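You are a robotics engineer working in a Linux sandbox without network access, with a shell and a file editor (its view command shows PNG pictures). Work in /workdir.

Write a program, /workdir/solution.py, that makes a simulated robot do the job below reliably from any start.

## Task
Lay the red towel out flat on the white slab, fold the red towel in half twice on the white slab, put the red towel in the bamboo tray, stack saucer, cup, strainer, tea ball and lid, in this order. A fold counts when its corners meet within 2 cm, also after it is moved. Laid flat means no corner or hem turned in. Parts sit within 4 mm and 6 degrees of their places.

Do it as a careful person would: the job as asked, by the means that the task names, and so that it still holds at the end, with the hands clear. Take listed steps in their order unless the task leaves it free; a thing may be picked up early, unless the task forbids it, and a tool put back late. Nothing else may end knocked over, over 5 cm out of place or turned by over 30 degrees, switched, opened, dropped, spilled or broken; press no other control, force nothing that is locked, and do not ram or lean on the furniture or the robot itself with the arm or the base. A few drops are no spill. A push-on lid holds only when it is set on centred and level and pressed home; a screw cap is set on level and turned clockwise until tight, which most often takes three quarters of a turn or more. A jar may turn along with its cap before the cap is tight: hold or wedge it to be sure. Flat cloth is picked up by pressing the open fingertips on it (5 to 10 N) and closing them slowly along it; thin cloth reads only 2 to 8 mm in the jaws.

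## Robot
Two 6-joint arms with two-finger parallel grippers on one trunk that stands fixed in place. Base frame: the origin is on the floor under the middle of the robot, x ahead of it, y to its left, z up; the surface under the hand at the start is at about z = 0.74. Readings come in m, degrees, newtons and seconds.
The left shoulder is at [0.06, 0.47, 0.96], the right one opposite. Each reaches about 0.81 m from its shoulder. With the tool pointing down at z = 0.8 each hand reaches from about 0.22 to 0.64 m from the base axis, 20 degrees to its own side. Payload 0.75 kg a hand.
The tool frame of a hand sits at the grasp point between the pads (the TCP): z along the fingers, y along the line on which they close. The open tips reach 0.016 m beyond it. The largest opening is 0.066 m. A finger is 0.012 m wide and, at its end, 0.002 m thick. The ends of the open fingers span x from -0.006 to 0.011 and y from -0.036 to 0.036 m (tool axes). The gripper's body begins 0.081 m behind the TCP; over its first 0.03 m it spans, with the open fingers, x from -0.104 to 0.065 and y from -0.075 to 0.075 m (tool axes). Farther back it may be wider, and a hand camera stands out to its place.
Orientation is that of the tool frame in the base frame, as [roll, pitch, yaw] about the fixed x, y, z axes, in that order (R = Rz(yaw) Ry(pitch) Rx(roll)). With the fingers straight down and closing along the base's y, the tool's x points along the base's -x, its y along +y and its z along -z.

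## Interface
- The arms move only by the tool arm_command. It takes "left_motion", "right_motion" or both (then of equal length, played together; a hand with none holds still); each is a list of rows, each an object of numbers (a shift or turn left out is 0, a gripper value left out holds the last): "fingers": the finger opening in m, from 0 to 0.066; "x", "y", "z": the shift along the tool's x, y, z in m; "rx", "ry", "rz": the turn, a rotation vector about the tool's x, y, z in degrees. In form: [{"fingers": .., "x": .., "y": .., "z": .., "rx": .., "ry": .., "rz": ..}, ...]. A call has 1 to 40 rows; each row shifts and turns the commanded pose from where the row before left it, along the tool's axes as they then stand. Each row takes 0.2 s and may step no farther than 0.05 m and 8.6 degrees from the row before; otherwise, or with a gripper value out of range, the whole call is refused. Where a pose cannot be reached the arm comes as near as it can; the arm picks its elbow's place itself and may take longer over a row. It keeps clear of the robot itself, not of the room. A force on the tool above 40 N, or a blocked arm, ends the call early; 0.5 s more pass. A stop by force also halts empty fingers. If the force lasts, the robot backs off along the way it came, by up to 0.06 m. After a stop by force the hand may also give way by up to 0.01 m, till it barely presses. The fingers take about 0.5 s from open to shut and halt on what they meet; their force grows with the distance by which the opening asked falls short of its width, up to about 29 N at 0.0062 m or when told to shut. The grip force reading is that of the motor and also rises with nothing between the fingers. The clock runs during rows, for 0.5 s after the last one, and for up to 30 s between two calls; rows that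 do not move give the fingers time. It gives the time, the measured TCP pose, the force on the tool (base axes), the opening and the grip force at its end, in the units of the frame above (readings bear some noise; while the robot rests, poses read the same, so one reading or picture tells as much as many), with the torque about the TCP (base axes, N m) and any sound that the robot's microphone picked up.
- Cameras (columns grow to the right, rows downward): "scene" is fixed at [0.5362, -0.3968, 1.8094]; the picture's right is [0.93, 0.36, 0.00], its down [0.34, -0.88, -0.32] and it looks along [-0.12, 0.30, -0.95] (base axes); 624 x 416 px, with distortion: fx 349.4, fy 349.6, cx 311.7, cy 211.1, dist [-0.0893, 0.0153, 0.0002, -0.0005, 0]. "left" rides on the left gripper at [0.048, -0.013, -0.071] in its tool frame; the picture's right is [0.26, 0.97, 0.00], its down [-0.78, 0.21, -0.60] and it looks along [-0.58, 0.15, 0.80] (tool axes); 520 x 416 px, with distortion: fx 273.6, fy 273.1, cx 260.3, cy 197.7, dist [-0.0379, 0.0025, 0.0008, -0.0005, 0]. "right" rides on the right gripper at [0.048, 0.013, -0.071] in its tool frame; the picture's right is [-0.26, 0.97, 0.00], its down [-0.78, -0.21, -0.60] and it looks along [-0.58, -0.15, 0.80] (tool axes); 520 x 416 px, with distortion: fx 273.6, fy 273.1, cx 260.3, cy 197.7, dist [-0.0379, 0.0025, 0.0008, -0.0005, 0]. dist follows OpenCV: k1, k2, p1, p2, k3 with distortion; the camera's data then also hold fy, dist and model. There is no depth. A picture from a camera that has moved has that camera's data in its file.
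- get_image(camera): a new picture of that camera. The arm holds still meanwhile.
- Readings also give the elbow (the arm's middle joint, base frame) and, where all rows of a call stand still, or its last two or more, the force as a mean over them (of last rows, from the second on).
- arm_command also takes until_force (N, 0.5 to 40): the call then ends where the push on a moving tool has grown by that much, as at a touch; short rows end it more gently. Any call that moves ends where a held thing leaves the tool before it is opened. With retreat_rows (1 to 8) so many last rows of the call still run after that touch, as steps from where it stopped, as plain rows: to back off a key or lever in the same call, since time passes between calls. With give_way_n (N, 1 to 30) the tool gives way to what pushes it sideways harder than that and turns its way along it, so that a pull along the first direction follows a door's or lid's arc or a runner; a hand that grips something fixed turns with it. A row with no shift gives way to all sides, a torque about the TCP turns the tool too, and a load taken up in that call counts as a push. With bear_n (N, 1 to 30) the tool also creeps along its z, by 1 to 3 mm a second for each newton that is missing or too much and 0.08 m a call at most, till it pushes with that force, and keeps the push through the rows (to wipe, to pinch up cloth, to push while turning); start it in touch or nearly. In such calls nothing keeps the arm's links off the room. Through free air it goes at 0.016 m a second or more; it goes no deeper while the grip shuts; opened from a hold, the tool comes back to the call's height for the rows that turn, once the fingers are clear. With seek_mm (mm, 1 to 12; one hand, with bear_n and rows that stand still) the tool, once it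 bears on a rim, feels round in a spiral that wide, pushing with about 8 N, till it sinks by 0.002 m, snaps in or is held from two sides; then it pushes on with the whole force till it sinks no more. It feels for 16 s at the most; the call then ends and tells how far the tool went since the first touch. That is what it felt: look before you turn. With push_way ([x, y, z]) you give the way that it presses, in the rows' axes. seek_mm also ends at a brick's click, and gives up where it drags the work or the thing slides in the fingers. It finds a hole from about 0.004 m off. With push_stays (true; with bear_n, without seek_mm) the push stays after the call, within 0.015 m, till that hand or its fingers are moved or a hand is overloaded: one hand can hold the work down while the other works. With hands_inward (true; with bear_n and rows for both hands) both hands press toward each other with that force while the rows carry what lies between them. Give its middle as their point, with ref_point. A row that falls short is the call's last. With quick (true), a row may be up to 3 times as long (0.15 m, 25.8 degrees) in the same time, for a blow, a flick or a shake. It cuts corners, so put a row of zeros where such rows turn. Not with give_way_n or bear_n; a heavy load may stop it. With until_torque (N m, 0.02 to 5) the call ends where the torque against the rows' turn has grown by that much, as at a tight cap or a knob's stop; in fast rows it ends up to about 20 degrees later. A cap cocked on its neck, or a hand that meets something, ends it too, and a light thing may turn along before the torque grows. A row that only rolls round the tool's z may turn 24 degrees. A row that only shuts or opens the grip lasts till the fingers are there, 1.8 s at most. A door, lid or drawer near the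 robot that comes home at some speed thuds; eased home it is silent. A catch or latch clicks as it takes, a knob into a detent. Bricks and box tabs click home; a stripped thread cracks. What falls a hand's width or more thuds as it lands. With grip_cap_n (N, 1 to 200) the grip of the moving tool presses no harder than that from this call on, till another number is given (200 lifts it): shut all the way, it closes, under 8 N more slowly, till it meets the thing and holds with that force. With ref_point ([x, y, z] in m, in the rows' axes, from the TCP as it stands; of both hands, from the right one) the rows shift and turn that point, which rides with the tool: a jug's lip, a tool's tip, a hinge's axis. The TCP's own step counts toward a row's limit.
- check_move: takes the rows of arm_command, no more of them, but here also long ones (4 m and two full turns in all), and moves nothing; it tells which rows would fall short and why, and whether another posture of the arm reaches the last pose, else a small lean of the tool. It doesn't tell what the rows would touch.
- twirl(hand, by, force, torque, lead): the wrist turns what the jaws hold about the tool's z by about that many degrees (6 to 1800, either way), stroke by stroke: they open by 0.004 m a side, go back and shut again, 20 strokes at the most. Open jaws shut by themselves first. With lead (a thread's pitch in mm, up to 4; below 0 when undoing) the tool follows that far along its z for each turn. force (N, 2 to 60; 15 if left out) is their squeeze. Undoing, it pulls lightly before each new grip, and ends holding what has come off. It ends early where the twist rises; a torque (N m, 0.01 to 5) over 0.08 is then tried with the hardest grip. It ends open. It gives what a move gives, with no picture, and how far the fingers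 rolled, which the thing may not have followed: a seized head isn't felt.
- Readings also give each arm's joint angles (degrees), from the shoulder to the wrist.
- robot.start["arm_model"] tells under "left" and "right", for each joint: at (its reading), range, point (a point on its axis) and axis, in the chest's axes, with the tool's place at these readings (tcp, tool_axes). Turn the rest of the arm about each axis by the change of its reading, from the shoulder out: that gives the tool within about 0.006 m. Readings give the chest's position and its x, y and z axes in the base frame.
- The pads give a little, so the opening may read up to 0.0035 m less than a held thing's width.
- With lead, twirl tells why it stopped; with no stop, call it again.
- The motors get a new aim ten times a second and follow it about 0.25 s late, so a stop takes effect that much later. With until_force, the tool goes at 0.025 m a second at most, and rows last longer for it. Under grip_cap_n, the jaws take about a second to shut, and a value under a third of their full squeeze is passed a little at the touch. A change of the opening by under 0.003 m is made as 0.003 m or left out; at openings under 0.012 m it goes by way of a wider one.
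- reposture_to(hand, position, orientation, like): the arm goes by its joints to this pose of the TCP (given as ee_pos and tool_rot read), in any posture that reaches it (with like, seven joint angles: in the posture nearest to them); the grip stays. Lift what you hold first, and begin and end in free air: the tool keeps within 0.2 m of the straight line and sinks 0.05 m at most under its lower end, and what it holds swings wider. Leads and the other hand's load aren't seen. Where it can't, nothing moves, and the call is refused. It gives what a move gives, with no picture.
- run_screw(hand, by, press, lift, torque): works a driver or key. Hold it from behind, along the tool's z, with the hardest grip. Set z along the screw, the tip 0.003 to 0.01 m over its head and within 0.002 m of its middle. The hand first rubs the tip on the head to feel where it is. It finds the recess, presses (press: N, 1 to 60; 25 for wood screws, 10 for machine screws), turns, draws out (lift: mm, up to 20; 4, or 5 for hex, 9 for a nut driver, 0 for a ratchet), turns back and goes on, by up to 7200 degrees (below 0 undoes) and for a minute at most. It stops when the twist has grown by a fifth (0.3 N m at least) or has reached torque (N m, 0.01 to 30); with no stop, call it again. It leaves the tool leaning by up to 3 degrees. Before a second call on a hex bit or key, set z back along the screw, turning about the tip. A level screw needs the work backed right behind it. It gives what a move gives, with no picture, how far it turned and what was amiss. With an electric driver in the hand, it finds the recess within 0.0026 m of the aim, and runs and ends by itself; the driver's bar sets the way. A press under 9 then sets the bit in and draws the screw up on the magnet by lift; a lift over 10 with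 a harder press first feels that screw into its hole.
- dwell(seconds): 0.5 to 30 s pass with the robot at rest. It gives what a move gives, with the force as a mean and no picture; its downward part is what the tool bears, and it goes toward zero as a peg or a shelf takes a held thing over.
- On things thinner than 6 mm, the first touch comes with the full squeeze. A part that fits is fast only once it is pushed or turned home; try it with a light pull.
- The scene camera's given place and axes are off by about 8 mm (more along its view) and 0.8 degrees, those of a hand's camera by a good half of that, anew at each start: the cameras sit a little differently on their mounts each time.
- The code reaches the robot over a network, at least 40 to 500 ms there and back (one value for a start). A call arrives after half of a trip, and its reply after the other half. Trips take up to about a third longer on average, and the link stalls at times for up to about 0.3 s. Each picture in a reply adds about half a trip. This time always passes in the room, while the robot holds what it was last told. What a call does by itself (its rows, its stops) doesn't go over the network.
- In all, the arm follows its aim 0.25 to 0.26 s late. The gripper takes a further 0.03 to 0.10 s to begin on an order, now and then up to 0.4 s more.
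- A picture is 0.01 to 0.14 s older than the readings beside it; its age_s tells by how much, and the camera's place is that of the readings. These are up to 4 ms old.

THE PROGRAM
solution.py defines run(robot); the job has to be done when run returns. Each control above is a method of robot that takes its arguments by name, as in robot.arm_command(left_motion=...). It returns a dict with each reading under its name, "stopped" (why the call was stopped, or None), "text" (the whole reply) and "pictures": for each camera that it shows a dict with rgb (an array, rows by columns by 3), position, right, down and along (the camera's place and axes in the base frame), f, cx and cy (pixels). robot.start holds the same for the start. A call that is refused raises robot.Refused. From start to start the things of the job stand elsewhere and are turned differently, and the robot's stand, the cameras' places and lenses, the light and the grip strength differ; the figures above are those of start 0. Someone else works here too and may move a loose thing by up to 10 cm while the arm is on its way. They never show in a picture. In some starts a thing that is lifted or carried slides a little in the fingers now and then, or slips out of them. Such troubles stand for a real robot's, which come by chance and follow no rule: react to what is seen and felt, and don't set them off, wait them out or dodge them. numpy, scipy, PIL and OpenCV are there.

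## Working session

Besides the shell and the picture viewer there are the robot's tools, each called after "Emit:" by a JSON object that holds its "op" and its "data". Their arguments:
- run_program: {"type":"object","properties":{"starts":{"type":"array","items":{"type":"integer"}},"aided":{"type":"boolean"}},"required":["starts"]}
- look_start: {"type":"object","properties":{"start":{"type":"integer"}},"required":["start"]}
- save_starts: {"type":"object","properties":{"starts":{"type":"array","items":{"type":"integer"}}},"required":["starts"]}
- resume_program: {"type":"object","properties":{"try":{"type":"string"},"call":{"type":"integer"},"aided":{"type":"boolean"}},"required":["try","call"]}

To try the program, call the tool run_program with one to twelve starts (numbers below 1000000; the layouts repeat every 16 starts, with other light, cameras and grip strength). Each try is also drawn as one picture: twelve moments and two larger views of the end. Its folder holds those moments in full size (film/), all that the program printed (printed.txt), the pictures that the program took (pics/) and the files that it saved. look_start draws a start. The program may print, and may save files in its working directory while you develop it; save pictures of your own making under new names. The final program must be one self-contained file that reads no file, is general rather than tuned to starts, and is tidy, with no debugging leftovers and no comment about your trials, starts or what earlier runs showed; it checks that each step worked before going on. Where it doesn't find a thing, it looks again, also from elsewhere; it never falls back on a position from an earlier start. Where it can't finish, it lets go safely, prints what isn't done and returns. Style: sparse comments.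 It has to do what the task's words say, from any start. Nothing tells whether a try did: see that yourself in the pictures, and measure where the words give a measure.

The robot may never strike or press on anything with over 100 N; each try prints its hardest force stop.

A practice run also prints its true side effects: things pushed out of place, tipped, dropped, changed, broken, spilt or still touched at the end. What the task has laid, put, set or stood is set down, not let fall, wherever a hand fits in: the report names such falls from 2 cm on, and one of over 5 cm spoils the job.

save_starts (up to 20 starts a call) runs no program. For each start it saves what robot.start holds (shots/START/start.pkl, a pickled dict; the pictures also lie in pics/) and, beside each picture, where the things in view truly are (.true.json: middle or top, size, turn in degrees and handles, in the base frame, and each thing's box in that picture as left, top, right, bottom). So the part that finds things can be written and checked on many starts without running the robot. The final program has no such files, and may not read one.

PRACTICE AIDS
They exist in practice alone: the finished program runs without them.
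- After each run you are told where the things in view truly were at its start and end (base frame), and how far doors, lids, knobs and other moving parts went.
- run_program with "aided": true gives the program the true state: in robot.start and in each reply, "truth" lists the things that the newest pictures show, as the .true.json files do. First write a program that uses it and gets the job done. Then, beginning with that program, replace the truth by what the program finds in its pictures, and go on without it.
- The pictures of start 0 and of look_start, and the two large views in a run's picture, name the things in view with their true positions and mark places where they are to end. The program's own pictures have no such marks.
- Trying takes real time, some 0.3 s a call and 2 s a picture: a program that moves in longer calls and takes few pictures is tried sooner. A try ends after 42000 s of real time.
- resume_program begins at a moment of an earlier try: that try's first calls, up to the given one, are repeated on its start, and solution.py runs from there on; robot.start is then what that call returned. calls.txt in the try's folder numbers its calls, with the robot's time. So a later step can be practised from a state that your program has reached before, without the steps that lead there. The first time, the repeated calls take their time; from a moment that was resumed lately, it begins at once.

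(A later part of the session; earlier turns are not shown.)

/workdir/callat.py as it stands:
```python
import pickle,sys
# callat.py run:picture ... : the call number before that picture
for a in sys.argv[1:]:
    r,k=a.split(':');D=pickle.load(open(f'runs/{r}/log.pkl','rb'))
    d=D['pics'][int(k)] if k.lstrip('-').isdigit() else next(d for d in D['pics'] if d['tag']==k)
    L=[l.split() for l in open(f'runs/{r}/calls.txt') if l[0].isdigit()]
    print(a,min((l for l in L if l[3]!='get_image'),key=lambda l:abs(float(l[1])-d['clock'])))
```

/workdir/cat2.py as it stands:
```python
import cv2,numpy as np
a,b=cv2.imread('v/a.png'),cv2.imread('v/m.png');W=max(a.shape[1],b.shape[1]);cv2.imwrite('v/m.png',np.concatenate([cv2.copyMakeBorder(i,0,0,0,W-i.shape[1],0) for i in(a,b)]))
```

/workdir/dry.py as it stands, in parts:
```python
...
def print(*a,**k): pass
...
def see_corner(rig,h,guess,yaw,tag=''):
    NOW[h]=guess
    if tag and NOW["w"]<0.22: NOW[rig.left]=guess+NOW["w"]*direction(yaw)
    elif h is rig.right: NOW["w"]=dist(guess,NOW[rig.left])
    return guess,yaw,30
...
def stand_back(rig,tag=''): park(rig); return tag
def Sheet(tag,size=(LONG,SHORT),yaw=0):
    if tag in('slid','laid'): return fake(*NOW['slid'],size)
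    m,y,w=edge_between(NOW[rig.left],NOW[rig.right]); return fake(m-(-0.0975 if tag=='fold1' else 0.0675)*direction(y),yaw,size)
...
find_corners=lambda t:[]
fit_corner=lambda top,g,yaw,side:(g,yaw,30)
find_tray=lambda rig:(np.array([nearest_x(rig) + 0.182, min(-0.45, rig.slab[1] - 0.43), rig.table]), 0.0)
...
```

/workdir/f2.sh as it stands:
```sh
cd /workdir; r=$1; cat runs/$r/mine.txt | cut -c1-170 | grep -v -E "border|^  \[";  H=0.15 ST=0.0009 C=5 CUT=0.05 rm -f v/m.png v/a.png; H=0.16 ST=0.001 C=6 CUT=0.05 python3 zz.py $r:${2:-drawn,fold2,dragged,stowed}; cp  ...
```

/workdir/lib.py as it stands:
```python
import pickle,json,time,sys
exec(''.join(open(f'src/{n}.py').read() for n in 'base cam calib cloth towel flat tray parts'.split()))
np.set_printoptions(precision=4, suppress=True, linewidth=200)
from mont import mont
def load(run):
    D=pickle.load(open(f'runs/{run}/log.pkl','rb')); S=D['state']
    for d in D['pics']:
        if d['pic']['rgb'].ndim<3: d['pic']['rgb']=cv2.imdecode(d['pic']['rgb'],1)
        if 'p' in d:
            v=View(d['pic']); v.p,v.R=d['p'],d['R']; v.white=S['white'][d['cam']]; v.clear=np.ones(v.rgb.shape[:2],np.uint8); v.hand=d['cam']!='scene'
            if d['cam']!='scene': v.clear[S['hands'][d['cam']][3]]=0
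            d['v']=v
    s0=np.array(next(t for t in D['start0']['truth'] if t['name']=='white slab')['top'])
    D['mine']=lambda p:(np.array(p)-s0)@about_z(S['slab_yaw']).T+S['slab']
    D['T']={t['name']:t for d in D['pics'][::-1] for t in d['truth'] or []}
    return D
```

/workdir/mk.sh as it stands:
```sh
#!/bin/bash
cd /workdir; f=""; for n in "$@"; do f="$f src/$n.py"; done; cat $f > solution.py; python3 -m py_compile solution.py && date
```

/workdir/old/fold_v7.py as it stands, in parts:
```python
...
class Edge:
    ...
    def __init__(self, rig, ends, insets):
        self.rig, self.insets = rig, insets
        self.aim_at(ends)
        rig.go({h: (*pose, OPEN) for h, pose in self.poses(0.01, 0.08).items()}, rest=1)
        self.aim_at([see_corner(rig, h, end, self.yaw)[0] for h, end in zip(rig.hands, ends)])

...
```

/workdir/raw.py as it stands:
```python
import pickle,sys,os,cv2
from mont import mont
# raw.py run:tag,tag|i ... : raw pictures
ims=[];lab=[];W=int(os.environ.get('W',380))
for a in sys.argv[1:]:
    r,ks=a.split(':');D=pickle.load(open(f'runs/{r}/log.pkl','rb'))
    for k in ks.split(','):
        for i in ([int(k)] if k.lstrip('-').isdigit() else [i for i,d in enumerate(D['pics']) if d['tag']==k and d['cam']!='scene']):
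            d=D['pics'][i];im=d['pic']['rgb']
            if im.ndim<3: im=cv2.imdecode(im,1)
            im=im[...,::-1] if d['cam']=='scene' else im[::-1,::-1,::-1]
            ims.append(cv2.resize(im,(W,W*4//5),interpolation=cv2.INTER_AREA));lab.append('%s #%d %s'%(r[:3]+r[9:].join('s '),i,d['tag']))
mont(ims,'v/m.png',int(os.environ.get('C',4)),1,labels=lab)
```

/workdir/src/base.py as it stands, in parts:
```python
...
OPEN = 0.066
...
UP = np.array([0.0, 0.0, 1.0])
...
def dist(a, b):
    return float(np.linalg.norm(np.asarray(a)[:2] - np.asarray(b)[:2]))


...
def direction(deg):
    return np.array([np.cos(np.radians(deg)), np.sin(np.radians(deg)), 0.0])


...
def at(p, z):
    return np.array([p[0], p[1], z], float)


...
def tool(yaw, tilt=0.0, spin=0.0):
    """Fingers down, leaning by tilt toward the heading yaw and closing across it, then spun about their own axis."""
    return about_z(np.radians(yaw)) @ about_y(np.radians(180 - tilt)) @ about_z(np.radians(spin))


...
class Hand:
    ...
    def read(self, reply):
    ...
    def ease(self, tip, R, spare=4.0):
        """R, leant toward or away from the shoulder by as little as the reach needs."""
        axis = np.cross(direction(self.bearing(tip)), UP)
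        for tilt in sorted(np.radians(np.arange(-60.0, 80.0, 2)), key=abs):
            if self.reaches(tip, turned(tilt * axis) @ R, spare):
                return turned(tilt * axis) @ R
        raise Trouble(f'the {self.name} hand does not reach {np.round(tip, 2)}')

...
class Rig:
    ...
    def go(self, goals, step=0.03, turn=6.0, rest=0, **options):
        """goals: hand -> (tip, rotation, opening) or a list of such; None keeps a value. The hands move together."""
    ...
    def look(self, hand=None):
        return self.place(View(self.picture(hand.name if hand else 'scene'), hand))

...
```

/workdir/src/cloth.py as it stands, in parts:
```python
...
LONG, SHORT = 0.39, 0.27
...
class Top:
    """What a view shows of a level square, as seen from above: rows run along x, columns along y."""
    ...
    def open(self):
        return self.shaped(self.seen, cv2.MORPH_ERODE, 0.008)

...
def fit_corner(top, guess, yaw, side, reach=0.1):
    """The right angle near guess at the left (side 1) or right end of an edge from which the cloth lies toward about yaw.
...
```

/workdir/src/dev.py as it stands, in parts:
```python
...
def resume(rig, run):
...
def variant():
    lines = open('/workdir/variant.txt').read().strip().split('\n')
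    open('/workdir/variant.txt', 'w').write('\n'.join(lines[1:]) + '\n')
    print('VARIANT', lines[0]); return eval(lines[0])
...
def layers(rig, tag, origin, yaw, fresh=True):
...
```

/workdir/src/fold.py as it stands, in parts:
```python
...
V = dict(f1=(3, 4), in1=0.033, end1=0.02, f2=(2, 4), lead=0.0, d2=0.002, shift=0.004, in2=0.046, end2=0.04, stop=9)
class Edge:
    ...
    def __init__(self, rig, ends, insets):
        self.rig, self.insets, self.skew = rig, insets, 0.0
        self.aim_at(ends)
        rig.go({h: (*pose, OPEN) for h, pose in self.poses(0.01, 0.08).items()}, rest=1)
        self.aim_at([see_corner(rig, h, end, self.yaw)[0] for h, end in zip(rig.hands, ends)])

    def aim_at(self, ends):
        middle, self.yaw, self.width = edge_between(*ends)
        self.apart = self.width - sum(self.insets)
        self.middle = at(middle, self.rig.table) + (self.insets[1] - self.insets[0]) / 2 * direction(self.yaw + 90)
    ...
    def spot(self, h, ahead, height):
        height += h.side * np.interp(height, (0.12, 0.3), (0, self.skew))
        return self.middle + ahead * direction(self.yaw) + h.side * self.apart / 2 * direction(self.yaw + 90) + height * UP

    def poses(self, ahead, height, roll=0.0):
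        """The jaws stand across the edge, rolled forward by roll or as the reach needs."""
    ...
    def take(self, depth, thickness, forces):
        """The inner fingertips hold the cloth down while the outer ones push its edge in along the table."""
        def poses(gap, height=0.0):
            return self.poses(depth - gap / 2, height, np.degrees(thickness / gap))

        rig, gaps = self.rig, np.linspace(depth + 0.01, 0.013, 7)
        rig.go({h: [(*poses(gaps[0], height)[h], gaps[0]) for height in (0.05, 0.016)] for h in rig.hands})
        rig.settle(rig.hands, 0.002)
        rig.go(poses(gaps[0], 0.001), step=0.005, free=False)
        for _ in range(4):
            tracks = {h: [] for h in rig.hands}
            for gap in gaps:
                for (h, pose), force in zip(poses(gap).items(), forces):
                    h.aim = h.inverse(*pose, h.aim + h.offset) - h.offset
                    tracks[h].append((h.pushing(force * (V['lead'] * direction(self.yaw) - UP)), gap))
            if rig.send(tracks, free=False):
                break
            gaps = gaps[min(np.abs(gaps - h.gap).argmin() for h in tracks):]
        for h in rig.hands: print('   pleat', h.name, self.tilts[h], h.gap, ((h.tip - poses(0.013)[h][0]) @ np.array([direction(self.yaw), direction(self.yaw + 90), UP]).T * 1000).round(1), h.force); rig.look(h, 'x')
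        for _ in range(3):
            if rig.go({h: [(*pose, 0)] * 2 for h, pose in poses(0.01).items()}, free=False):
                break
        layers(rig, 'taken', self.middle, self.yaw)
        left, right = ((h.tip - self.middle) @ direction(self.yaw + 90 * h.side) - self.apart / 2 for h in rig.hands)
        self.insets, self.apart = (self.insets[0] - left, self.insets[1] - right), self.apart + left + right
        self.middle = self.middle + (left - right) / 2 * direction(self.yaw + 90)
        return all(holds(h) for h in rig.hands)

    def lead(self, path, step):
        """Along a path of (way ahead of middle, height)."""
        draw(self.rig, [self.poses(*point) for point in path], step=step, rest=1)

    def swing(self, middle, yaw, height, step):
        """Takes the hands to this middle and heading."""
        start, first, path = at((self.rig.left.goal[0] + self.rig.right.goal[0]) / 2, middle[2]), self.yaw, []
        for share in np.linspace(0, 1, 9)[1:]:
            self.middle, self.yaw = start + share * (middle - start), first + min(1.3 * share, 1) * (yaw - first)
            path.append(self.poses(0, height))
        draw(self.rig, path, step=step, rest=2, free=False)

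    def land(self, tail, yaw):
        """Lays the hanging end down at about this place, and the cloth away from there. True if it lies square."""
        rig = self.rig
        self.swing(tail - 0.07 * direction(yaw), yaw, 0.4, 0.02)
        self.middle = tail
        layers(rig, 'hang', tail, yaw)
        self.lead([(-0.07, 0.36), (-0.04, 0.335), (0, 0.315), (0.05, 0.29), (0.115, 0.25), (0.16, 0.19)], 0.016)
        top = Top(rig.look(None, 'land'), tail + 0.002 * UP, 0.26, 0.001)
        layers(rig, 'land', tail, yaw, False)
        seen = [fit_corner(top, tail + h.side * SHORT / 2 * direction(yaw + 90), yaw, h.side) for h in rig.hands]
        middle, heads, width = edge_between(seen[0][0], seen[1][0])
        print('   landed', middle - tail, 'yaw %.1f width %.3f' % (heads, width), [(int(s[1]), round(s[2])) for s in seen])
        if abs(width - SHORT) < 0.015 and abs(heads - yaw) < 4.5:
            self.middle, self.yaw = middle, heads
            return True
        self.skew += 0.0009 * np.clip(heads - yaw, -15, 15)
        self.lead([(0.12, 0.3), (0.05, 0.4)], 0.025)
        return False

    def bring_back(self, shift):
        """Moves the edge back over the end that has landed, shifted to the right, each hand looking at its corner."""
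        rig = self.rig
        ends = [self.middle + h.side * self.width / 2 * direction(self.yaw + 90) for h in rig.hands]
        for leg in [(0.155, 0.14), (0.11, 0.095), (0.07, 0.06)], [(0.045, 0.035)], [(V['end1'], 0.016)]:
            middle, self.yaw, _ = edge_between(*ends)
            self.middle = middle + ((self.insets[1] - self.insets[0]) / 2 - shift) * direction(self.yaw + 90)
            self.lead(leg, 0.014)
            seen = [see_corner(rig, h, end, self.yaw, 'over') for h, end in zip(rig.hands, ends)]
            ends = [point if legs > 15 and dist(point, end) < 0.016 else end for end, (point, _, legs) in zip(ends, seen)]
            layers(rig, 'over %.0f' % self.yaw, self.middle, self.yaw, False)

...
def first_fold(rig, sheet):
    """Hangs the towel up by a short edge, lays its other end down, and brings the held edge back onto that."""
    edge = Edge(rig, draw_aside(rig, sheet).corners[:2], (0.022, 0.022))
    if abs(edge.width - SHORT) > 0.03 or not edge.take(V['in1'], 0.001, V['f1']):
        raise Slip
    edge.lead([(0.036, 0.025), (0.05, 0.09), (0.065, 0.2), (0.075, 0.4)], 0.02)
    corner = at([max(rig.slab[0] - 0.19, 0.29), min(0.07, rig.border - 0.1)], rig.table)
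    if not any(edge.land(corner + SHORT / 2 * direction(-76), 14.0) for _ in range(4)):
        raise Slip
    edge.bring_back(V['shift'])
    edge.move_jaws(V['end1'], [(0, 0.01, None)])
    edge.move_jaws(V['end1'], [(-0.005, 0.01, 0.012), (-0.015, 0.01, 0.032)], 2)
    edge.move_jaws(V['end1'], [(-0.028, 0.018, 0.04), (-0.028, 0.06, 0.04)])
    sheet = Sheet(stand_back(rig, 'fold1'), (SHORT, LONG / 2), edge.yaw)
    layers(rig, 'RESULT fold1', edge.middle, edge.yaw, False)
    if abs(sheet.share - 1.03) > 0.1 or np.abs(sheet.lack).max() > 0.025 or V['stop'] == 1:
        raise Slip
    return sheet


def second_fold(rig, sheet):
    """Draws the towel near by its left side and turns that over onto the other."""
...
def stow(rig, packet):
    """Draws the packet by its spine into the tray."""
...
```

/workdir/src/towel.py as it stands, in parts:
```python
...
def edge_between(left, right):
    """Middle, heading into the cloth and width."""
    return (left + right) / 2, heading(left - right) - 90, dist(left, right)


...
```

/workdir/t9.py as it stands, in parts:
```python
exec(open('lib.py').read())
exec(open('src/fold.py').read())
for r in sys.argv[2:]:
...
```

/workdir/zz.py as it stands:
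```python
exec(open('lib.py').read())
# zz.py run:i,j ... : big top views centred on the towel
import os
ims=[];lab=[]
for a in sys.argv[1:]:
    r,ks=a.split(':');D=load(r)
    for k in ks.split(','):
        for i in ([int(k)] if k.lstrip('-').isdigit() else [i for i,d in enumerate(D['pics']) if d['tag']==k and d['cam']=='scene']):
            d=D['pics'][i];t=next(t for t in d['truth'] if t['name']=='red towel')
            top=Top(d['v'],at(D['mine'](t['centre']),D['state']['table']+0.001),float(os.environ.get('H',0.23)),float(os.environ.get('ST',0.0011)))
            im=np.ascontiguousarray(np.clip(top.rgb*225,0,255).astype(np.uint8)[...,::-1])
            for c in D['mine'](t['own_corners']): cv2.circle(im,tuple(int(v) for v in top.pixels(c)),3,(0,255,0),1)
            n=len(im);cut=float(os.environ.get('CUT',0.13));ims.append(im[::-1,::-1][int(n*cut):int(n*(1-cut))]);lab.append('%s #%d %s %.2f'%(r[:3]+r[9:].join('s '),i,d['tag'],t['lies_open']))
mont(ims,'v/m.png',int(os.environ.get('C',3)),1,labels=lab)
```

View /workdir/v/m.png

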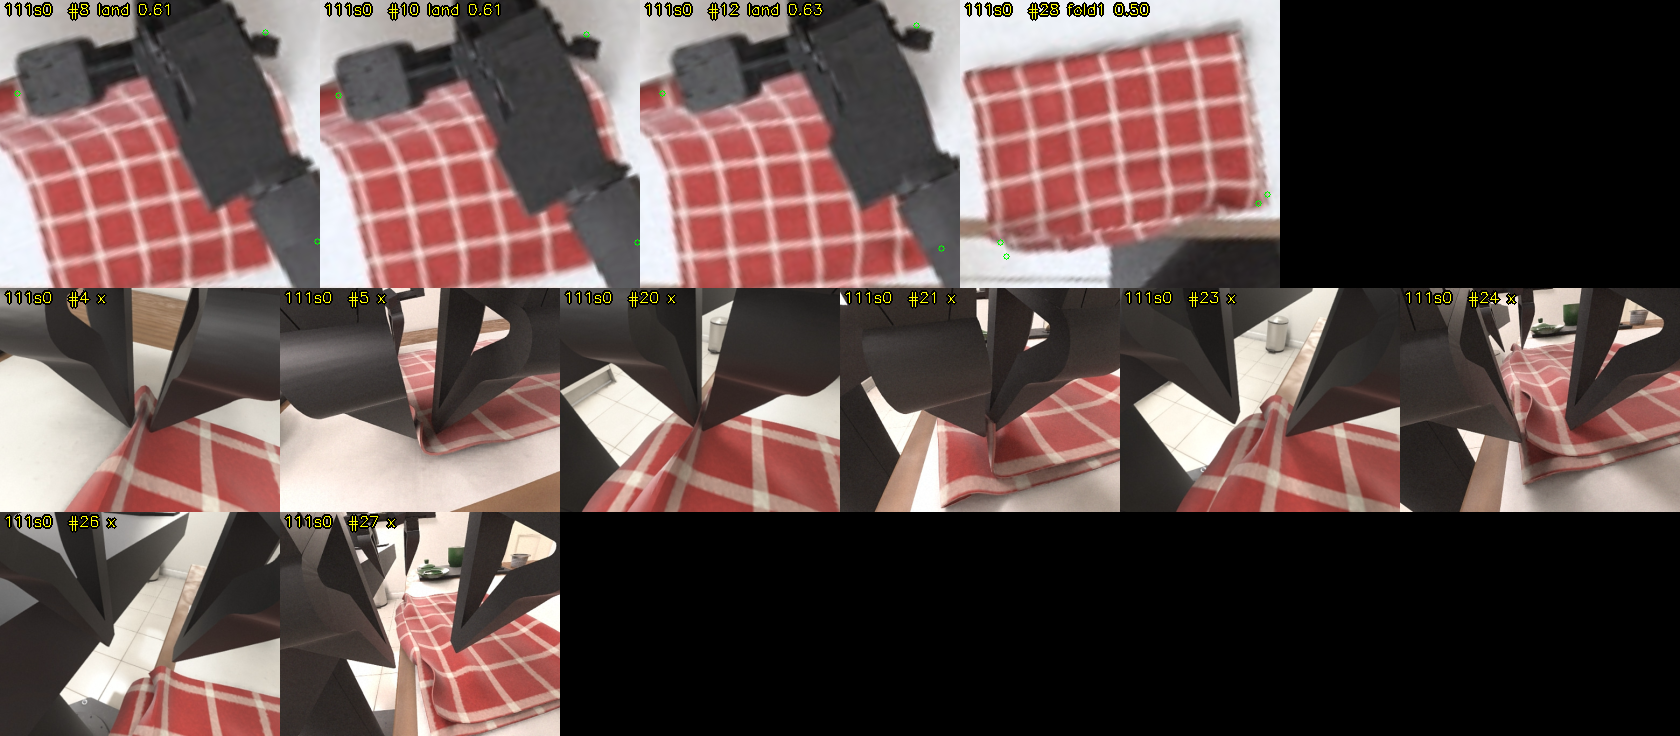

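```bash
cd /workdir && python3 - <<'E'
s=open('src/fold.py').read()
s=s.replace("self.swing(tail - 0.07 * direction(yaw), yaw, 0.4, 0.02)","self.swing(tail - 0.015 * direction(yaw), yaw, 0.4, 0.02)")
s=s.replace("[(-0.07, 0.36), (-0.04, 0.335), (0, 0.315), (0.05, 0.29), (0.115, 0.25), (0.16, 0.19)]","[(-0.01, 0.37), (0.025, 0.34), (0.065, 0.317), (0.11, 0.29), (0.15, 0.25), (0.175, 0.19)]")
open('src/fold.py','w').write(s)
E
echo "dict()" > variant.txt && ./mk.sh base cam calib cloth dev towel flat tray fold e46
```

```text
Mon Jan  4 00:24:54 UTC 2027
```

Emit:
{"op": "resume_program", "data": {"try": "111_start0", "call": 98, "aided": true}}

```text
start 0: the program ran to its end; ended at 263 s after 44 calls; force stops 0; side effects: towel tray was pushed out of place; tea towel is still touched; picture: runs/112_start0/film.png
truly, at the start (base frame, m): red towel middle [0.526, 0.111, 0.76], its own corners [[0.582, 0.207, 0.742], [0.473, 0.121, 0.741], [0.503, -0.007, 0.741], [0.597, 0.148, 0.744]], 25% lying open; white slab top [0.448, -0.02, 0.74], turned -90.0 degrees; towel tray top [0.464, -0.36, 0.746], turned -104.0 degrees; green saucer middle [0.318, 0.258, 0.757], turned -25.0 degrees; green tea cup middle [0.421, 0.372, 0.783], turned -90.0 degrees; tea strainer middle [0.634, 0.316, 0.761], turned 72.0 degrees; pressed tea ball middle [0.535, 0.277, 0.762], turned -91.0 degrees; green cup lid middle [0.309, 0.372, 0.766], turned 86.0 degrees; tea board middle [0.423, 0.325, 0.747], turned -90.0 degrees
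truly, at the end (base frame, m): red towel middle [0.357, -0.042, 0.967], its own corners [[0.332, 0.074, 1.142], [0.342, 0.08, 0.789], [0.395, -0.144, 0.756], [0.396, -0.181, 1.149]], 9% lying open; white slab top [0.448, -0.02, 0.74], turned -90.0 degrees; towel tray top [0.425, -0.448, 0.746], turned -90.0 degrees; green saucer middle [0.318, 0.258, 0.757], turned -25.0 degrees; green tea cup middle [0.421, 0.372, 0.783], turned -90.0 degrees; tea strainer middle [0.634, 0.316, 0.761], turned 72.0 degrees; pressed tea ball middle [0.535, 0.277, 0.762], turned -91.0 degrees; green cup lid middle [0.309, 0.372, 0.766], turned 86.0 degrees
RESULT slip ['line 1451, in first_fold']
```

```bash
cd /workdir && W=280 bash f2.sh 112_start0 fold1,drawn,fold2,dragged,stowed x,hover
```

```text
VARIANT dict()
   sheet 0.999 yaw -2 [ 99. 104.  99. 110.] [8. 8. 7. 1.] [3. 6. 8. 5.]
   sheet 1.020 yaw -3 [ 98. 101. 106. 109.] [ 2. -0.  6.  4.] [ 5.  5. 10.  4.]
    corner left [553. 122.] yaw -93 legs 38
    corner right [283. 123.] yaw -89 legs 31
   pleat left 9.0 0.0139 [ 1.  -1.2  1.1] [ 4.3 -2.4  0.1]
   pleat right 20 0.0117 [-4.  -0.4  4.3] [-0.3 -7.4 12.1]
taken t=208 pairs 356 358 cross 262 266 all 454 [[29, 132, 2], [384, 114, 1], [383, -152, 2], [26, -129, 21]] hands [31, 113, 2] [25, -112, 5] 0.0029 0.0016
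hang t=220 pairs 356 393 cross 265 255 all 462 [[-19, 127, 396], [-4, 139, 40], [-2, -115, 18], [-15, -138, 410]] hands [-19, 110, 399] [-16, -116, 399] 0.0027 0.0016
land t=225 pairs 259 269 cross 257 268 all 381 [[176, 127, 194], [5, 148, 1], [-8, -120, 1], [173, -130, 200]]
   landed [-0.0188  0.0348  0.    ] yaw 7.9 width 0.226 [(6, 43), (10, 25)]
hang t=232 pairs 359 393 cross 267 266 all 467 [[-15, 128, 384], [-8, 114, 25], [-9, -152, 27], [-14, -136, 420]] hands [-15, 111, 387] [-14, -114, 409] 0.0027 0.0016
land t=237 pairs 260 270 cross 265 266 all 380 [[176, 129, 180], [-12, 108, 1], [3, -158, 1], [177, -135, 207]]
   landed [-0.0271  0.0117  0.    ] yaw 16.1 width 0.196 [(14, 48), (18, 27)]
hang t=243 pairs 353 388 cross 267 259 all 461 [[-14, 129, 395], [3, 134, 42], [-1, -125, 27], [-14, -137, 415]] hands [-14, 111, 398] [-15, -116, 404] 0.0027 0.0016
land t=248 pairs 255 260 cross 261 264 all 369 [[178, 125, 190], [7, 126, 1], [7, -138, 1], [174, -135, 201]]
   landed [-0.013   0.0254  0.    ] yaw 13.7 width 0.219 [(10, 36), (12, 26)]
hang t=254 pairs 355 389 cross 267 262 all 464 [[-16, 130, 391], [-1, 132, 36], [7, -130, 28], [-14, -135, 416]] hands [-16, 113, 394] [-15, -113, 405] 0.0027 0.0016
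land t=259 pairs 262 264 cross 259 269 all 382 [[174, 126, 188], [-10, 135, 1], [4, -133, 1], [175, -133, 202]]
   landed [0.0131 0.0001 0.    ] yaw 24.3 width 0.287 [(10, 45), (28, 25)]
RESULT slip ['line 1451, in first_fold']
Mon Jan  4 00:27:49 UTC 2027Traceback (most recent call last):
  File "/workdir/zz.py", line 14, in <module>
    mont(ims,'v/m.png',int(os.environ.get('C',3)),1,labels=lab)
    ~~~~^^^^^^^^^^^^^^^^^^^^^^^^^^^^^^^^^^^^^^^^^^^^^^^^^^^^^^^
  File "/workdir/mont.py", line 12, in mont
    H=max(i.shape[0] for i in ims);W=max(i.shape[1] for i in ims)
ValueError: max() iterable argument is empty
cp: cannot stat 'v/m.png': No such file or directory
[ WARN:0@0.007] global loadsave.cpp:275 findDecoder imread_('v/a.png'): can't open/read file: check file path/integrity
Traceback (most recent call last):
  File "/workdir/cat2.py", line 2, in <module>
    a,b=cv2.imread('v/a.png'),cv2.imread('v/m.png');W=max(a.shape[1],b.shape[1]);cv2.imwrite('v/m.png',np.concatenate([cv2.copyMakeBorder(i,0,0,0,W-i.shape[1],0) for i in(a,b)]))
                                                          ^^^^^^^
AttributeError: 'NoneType' object has no attribute 'shape'
```

View /workdir/v/m.png

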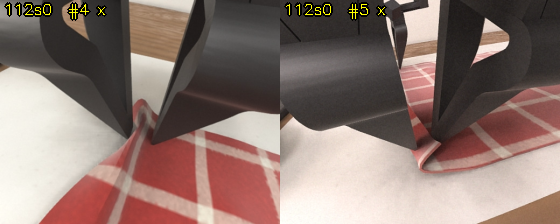

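```bash
cd /workdir && H=0.25 ST=0.0013 C=5 CUT=0.05 python3 zz.py 112_start0:land; cp v/m.png v/a.png; W=380 C=5 python3 raw.py 111_start0:over; python3 cat2.py
```

```text
(no output)
```

View /workdir/v/m.png

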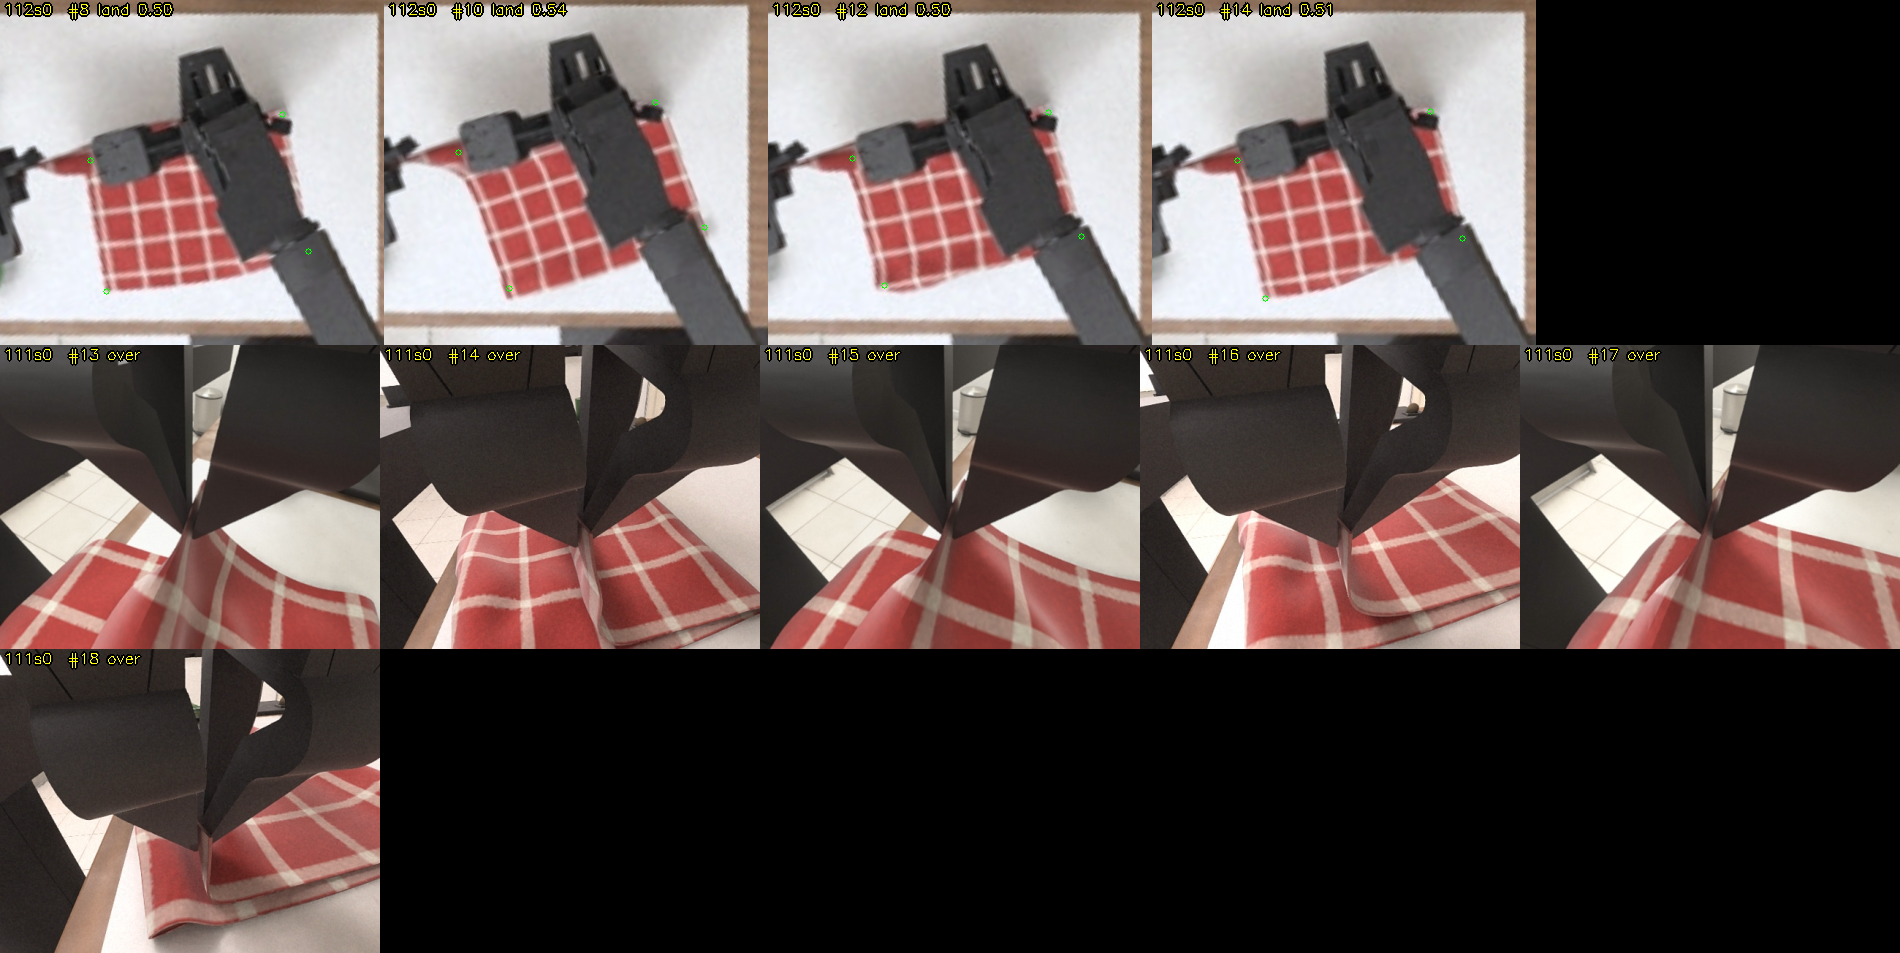

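```bash
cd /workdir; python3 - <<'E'
s=open('src/fold.py').read()
a=s.index("    def land(self"); b=s.index("    def bring_back")
s=s[:a]+'''    def land(self, corner, yaw):
        """Drags the hanging end to about this left corner, and lays the cloth away from there. True if it lies square."""
        rig, tail = self.rig, corner + self.width / 2 * direction(yaw - 90)
        self.swing(tail - 0.055 * direction(yaw), yaw, 0.4, 0.02)
        self.middle = tail
        layers(rig, 'hang', tail, yaw)
        self.lead([(-0.05, 0.37), (0, 0.355), (0.07, 0.343), (0.115, 0.31), (0.15, 0.262), (0.175, 0.19)], 0.016)
        point, self.yaw, legs = fit_corner(Top(rig.look(None, 'land'), corner + 0.002 * UP, 0.22, 0.001), corner, yaw, 1, 0.18)
        layers(rig, 'land', tail, yaw, False)
        print('   landed', point - corner, self.yaw, legs)
        self.middle = point + self.width / 2 * direction(self.yaw - 90)
        return legs > 25 and abs(self.yaw - yaw) < 11

'''+s[b:]
s=s.replace("""    if not any(edge.land(corner + SHORT / 2 * direction(-76), 14.0) for _ in range(4)):
        raise Slip
""","""    for _ in range(3):
        if edge.land(corner, 14.0):
            break
        edge.lead([(0.12, 0.3), (0.05, 0.4)], 0.025)
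    else:
        raise Slip
""")
s=s.replace("        height += h.side * np.interp(height, (0.12, 0.3), (0, self.skew))\n","")
s=s.replace("self.rig, self.insets, self.skew = rig, insets, 0.0","self.rig, self.insets = rig, insets")
s=s.replace("if legs > 15 and dist(point, end) < 0.016 else end","if legs > 15 and dist(point, end) < 0.025 else end")
open('src/fold.py','w').write(s)
E
echo "dict()" > variant.txt && ./mk.sh base cam calib cloth dev towel flat tray fold e46
```

```text
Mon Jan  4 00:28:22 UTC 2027
```

Emit:
{"op": "resume_program", "data": {"try": "112_start0", "call": 98, "aided": true}}

```text
start 0: the program ran to its end; ended at 251 s after 54 calls; force stops 0; side effects: towel tray was pushed out of place; picture: runs/113_start0/film.png
truly, at the start (base frame, m): red towel middle [0.526, 0.111, 0.76], its own corners [[0.582, 0.207, 0.742], [0.473, 0.121, 0.741], [0.503, -0.007, 0.741], [0.597, 0.148, 0.744]], 25% lying open; white slab top [0.448, -0.02, 0.74], turned -90.0 degrees; towel tray top [0.464, -0.36, 0.746], turned -104.0 degrees; green saucer middle [0.318, 0.258, 0.757], turned -25.0 degrees; green tea cup middle [0.421, 0.372, 0.783], turned -90.0 degrees; tea strainer middle [0.634, 0.316, 0.761], turned 72.0 degrees; pressed tea ball middle [0.535, 0.277, 0.762], turned -91.0 degrees; green cup lid middle [0.309, 0.372, 0.766], turned 86.0 degrees; tea board middle [0.423, 0.325, 0.747], turned -90.0 degrees
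truly, at the end (base frame, m): red towel middle [0.41, -0.033, 0.743], its own corners [[0.3, 0.077, 0.75], [0.305, 0.09, 0.744], [0.336, -0.177, 0.741], [0.346, -0.184, 0.755]], 50% lying open; white slab top [0.448, -0.02, 0.74], turned -90.0 degrees; towel tray top [0.425, -0.448, 0.746], turned -90.0 degrees; green saucer middle [0.318, 0.258, 0.757], turned -25.0 degrees; green tea cup middle [0.421, 0.372, 0.783], turned -90.0 degrees; tea strainer middle [0.634, 0.316, 0.761], turned 72.0 degrees; pressed tea ball middle [0.535, 0.277, 0.762], turned -91.0 degrees; green cup lid middle [0.309, 0.372, 0.766], turned 86.0 degrees; tea board middle [0.423, 0.325, 0.747], turned -90.0 degrees
RESULT fold1 t=245 pairs 15 19 cross 265 269 all 277 [[-5, 124, 10], [2, 136, 4], [-2, -132, 1], [7, -141, 15]]
RESULT slip ['line 1464, in second_fold']
```

```bash
cd /workdir && W=280 bash f2.sh 113_start0 land,fold1,drawn,fold2,dragged,stowed x,hover
```

```text
VARIANT dict()
   sheet 0.999 yaw -2 [ 99. 104.  99. 110.] [8. 8. 7. 1.] [3. 6. 8. 5.]
   sheet 1.020 yaw -3 [ 98. 101. 107. 109.] [ 2. -0.  6.  4.] [ 5.  5. 10.  4.]
    corner left [552. 122.] yaw -93 legs 39
    corner right [284. 124.] yaw -89 legs 37
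   pleat left 9.0 0.0118 [-1.1 -1.2  1.2] [10.9 -9.2 -0.6]
   pleat right 20 0.0115 [-3.3 -0.9  4.4] [ -2.1 -10.3  10.8]
taken t=207 pairs 357 354 cross 264 267 all 453 [[28, 131, 2], [384, 113, 1], [381, -154, 2], [28, -132, 19]] hands [29, 112, 2] [25, -111, 5] 0.0029 0.0021
hang t=220 pairs 357 392 cross 266 255 all 464 [[-57, 125, 397], [-43, 132, 40], [-30, -123, 24], [-57, -141, 415]] hands [-59, 109, 400] [-59, -116, 405] 0.0029 0.0016
land t=226 pairs 246 271 cross 257 268 all 375 [[177, 124, 196], [24, 148, 4], [-8, -118, 1], [173, -133, 203]]
   landed [0.0158 0.0218 0.    ] 6.0 61.91779183062151
    over left [308.  92.] yaw 6 legs 47
    over right [ 340. -156.] yaw 10 legs 13
over 6 t=230 pairs 87 98 cross 263 268 all 287 [[70, 129, 60], [4, 135, 4], [9, -133, 1], [77, -134, 72]]
    over left [308.  85.] yaw 6 legs 15
    over right [ 343. -176.] yaw 10 legs 41
over 6 t=232 pairs 55 61 cross 266 268 all 279 [[44, 129, 38], [2, 135, 4], [9, -133, 1], [48, -136, 48]]
    over left [310.  65.] yaw 6 legs 11
    over right [ 340. -177.] yaw 8 legs 25
over 8 t=234 pairs 24 38 cross 266 268 all 275 [[20, 129, 17], [2, 136, 4], [-3, -131, 1], [20, -136, 30]]
jaws t=235 pairs 22 33 cross 261 270 all 272 [[19, 126, 13], [2, 136, 4], [-1, -133, 1], [22, -134, 25]] hands [19, 109, 12] [19, -111, 11] 0.0029 0.0016
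jaws t=237 pairs 16 19 cross 265 269 all 277 [[-6, 124, 10], [2, 136, 4], [-2, -132, 1], [7, -141, 15]] hands [6, 112, 7] [4, -111, 8] 0.0316 0.0316
jaws t=240 pairs 15 19 cross 265 269 all 277 [[-5, 124, 10], [2, 136, 4], [-2, -132, 1], [7, -141, 15]] hands [-8, 114, 63] [-9, -112, 60] 0.0398 0.0398
   sheet 1.036 yaw 9 [ 96. 102. 128. 115.] [18.  2.  9. -8.] [ 5.  7. 10. 11.]
RESULT fold1 t=245 pairs 15 19 cross 265 269 all 277 [[-5, 124, 10], [2, 136, 4], [-2, -132, 1], [7, -141, 15]]
    corner left [488. 120.] yaw -78 legs 47
    corner right [323.  94.] yaw -82 legs 16
RESULT slip ['line 1464, in second_fold']
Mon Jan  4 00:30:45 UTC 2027
```

View /workdir/v/m.png

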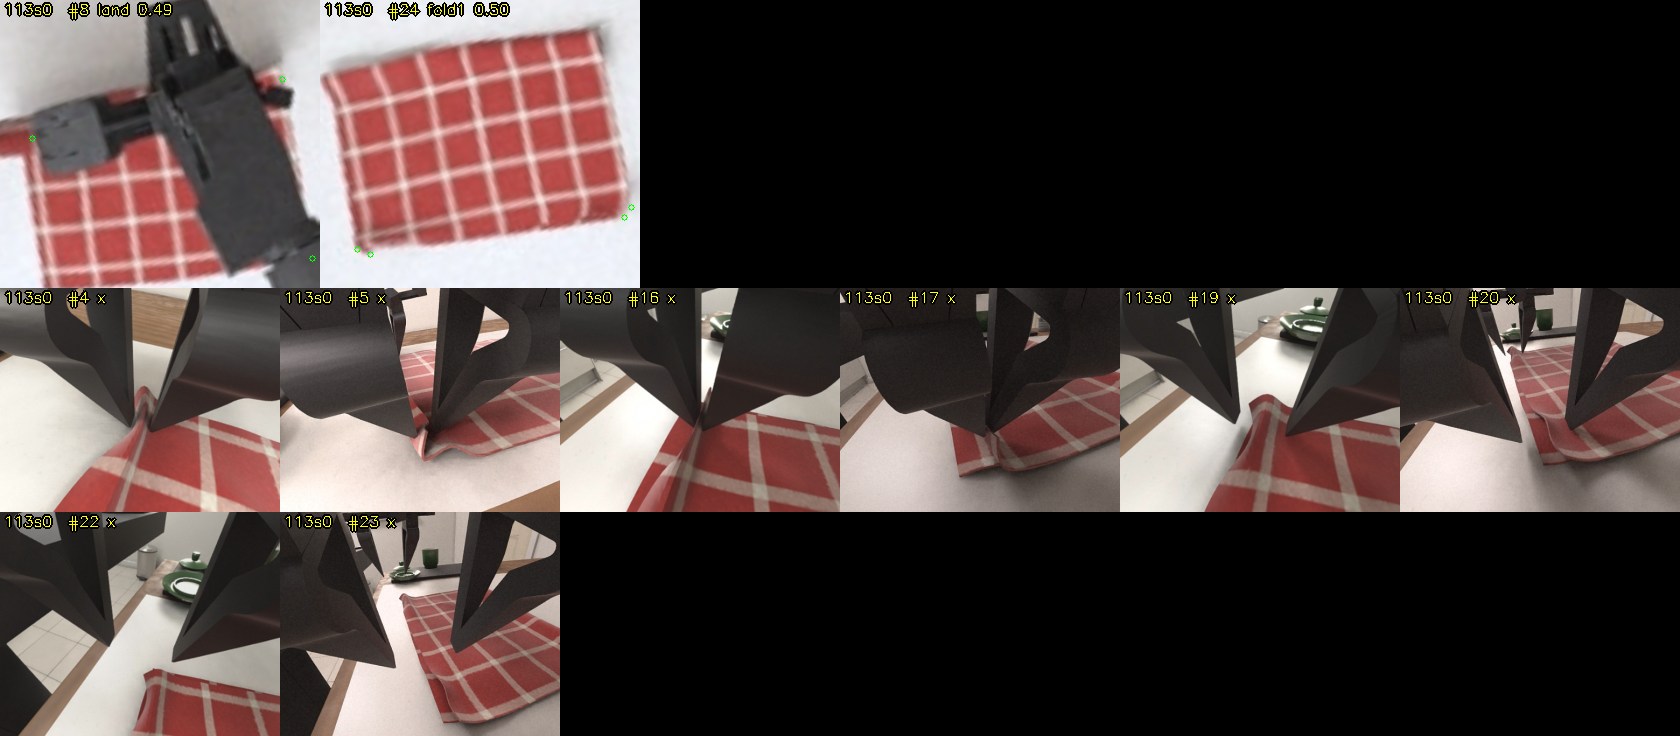

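```bash
cd /workdir && python3 callat.py 113_start0:fold1; python3 - <<'E'
s=open('src/fold.py').read()
s=s.replace("""        self.aim_at(ends)
        rig.go({h: (*pose, OPEN) for h, pose in self.poses(0.01, 0.08).items()}, rest=1)
        self.aim_at([see_corner(rig, h, end, self.yaw)[0] for h, end in zip(rig.hands, ends)])

    def aim_at(self, ends):
        middle, self.yaw, self.width = edge_between(*ends)
""","""        yaw = edge_between(*ends)[1]
        above = [at(end + 0.015 * direction(yaw) + out * direction(yaw + 90), rig.table + 0.085) for end, out in zip(ends, (0, -0.02))]
        rig.go({h: (p, h.ease(p, tool(yaw + 90, 4 - 4 * h.side)), OPEN) for h, p in zip(rig.hands, above)}, rest=1)
        middle, self.yaw, self.width = edge_between(*(see_corner(rig, h, end, yaw)[0] for h, end in zip(rig.hands, ends)))
""")
open('src/fold.py','w').write(s)
E
cat > src/e49.py <<'E'

def job(rig):
    resume(rig, '087'); V.update(variant())
    sheet = Sheet(stand_back(rig, 'fold1'), (SHORT, LONG / 2), 14)
    try: stow(rig, second_fold(rig, sheet))
    except Slip:
        import traceback; print('RESULT slip', [l.split(', ', 1)[1] for l in traceback.format_exc().split('\n') if 'File' in l][1:])
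E
python3 dry.py | grep -v -E "lay_out|first_fold|land"; echo "dict()" > variant.txt && ./mk.sh base cam calib cloth dev towel flat tray fold e49
```

```text
113_start0:fold1 ['148', '244.9', 's', 'arm_command']
== 0.448 -0.02 0.24
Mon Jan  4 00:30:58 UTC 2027Traceback (most recent call last):
  File "/workdir/dry.py", line 53, in <module>
    stow(rig,second_fold(rig,first_fold(rig,s)))
                             ~~~~~~~~~~^^^^^^^
  File "<string>", line 1305, in first_fold
  File "<string>", line 1248, in land
TypeError: <lambda>() takes 4 positional arguments but 5 were given
```

```bash
cd /workdir && sed -i 's/fit_corner=lambda top,g,yaw,side:/fit_corner=lambda top,g,yaw,*a:/' dry.py; python3 dry.py | grep -v -E "lay_out|first_fold|land"
```

```text
== 0.448 -0.02 0.24
== 0.448 0.03 0.145
== 0.448 0.08 0.2
== 0.498 -0.07 0.23
== 0.498 0.03 0.24
```

Emit:
{"op": "resume_program", "data": {"try": "113_start0", "call": 148, "aided": true}}

```text
start 0: the program ran to its end; ended at 277 s after 26 calls; force stops 0; side effects: towel tray was pushed out of place; tea towel is still touched; picture: runs/114_start0/film.png
truly, at the start (base frame, m): red towel middle [0.526, 0.111, 0.76], its own corners [[0.582, 0.207, 0.742], [0.473, 0.121, 0.741], [0.503, -0.007, 0.741], [0.597, 0.148, 0.744]], 25% lying open; white slab top [0.448, -0.02, 0.74], turned -90.0 degrees; towel tray top [0.464, -0.36, 0.746], turned -104.0 degrees; green saucer middle [0.318, 0.258, 0.757], turned -25.0 degrees; green tea cup middle [0.421, 0.372, 0.783], turned -90.0 degrees; tea strainer middle [0.634, 0.316, 0.761], turned 72.0 degrees; pressed tea ball middle [0.535, 0.277, 0.762], turned -91.0 degrees; green cup lid middle [0.309, 0.372, 0.766], turned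 86.0 degrees; tea board middle [0.423, 0.325, 0.747], turned -90.0 degrees
truly, at the end (base frame, m): red towel middle [0.416, -0.03, 0.751], its own corners [[0.437, -0.122, 0.796], [0.335, 0.009, 0.741], [0.422, -0.161, 0.741], [0.432, -0.154, 0.755]], 28% lying open; towel tray top [0.425, -0.448, 0.746], turned -90.0 degrees; green saucer middle [0.318, 0.258, 0.757], turned -25.0 degrees; green tea cup middle [0.421, 0.372, 0.783], turned -90.0 degrees; tea strainer middle [0.634, 0.316, 0.761], turned 72.0 degrees; pressed tea ball middle [0.535, 0.277, 0.762], turned -91.0 degrees; tea board middle [0.423, 0.325, 0.747], turned -90.0 degrees; bamboo tray middle [0.425, -0.448, 0.751], turned -90.0 degrees
RESULT slip ['line 1469, in second_fold']
```

```bash
cd /workdir && W=280 bash f2.sh 114_start0 drawn,fold2,dragged,stowed x,hover
```

```text
VARIANT dict()
   sheet 1.038 yaw 9 [ 97. 103. 130. 115.] [17.  4.  8. -8.] [ 5.  6. 11. 11.]
    corner left [488. 121.] yaw -78 legs 43
    corner right [307.  92.] yaw -82 legs 47
   pleat left -5.0 0.0132 [0.6 0.2 0.9] [-7.8  7.2  6.7]
   pleat right 23.0 0.0115 [-3.   0.4  3.6] [ 4.6 10.3 12.3]
taken t=262 pairs 30 19 cross 242 230 all 242 [[30, -106, 28], [34, -89, 3], [264, -104, 1], [271, -93, 15]] hands [42, 70, 1] [39, -70, 4] 0.0027 0.0115
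drawn t=268 pairs 31 19 cross 189 189 all 192 [[-227, -101, 53], [-229, -85, 26], [-59, -162, 1], [-50, -154, 15]] hands [-222, 73, 23] [-225, -65, 27] 0.0025 0.0115
    over right [ 466. -105.] yaw 66 legs 11
over -8 False t=271 pairs 171 19 cross 154 219 all 221 [[-155, -103, 121], [-223, -3, 1], [-58, -147, 1], [-49, -139, 15]]
    over right [ 460. -118.] yaw 70 legs 10
over -8 False t=273 pairs 182 19 cross 112 204 all 204 [[-101, -106, 109], [-189, 11, 1], [-59, -146, 1], [-50, -138, 15]]
    over right [ 461. -115.] yaw 68 legs 13
over -8 False t=275 pairs 174 19 cross 77 191 all 191 [[-65, -103, 82], [-170, 10, 1], [-59, -146, 1], [-50, -138, 15]]
    over right [ 457. -123.] yaw 64 legs 14
over -8 False t=277 pairs 175 19 cross 52 191 all 191 [[-50, -105, 56], [-169, 10, 1], [-59, -146, 1], [-50, -138, 15]]
RESULT slip ['line 1469, in second_fold']
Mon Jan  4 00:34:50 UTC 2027
```

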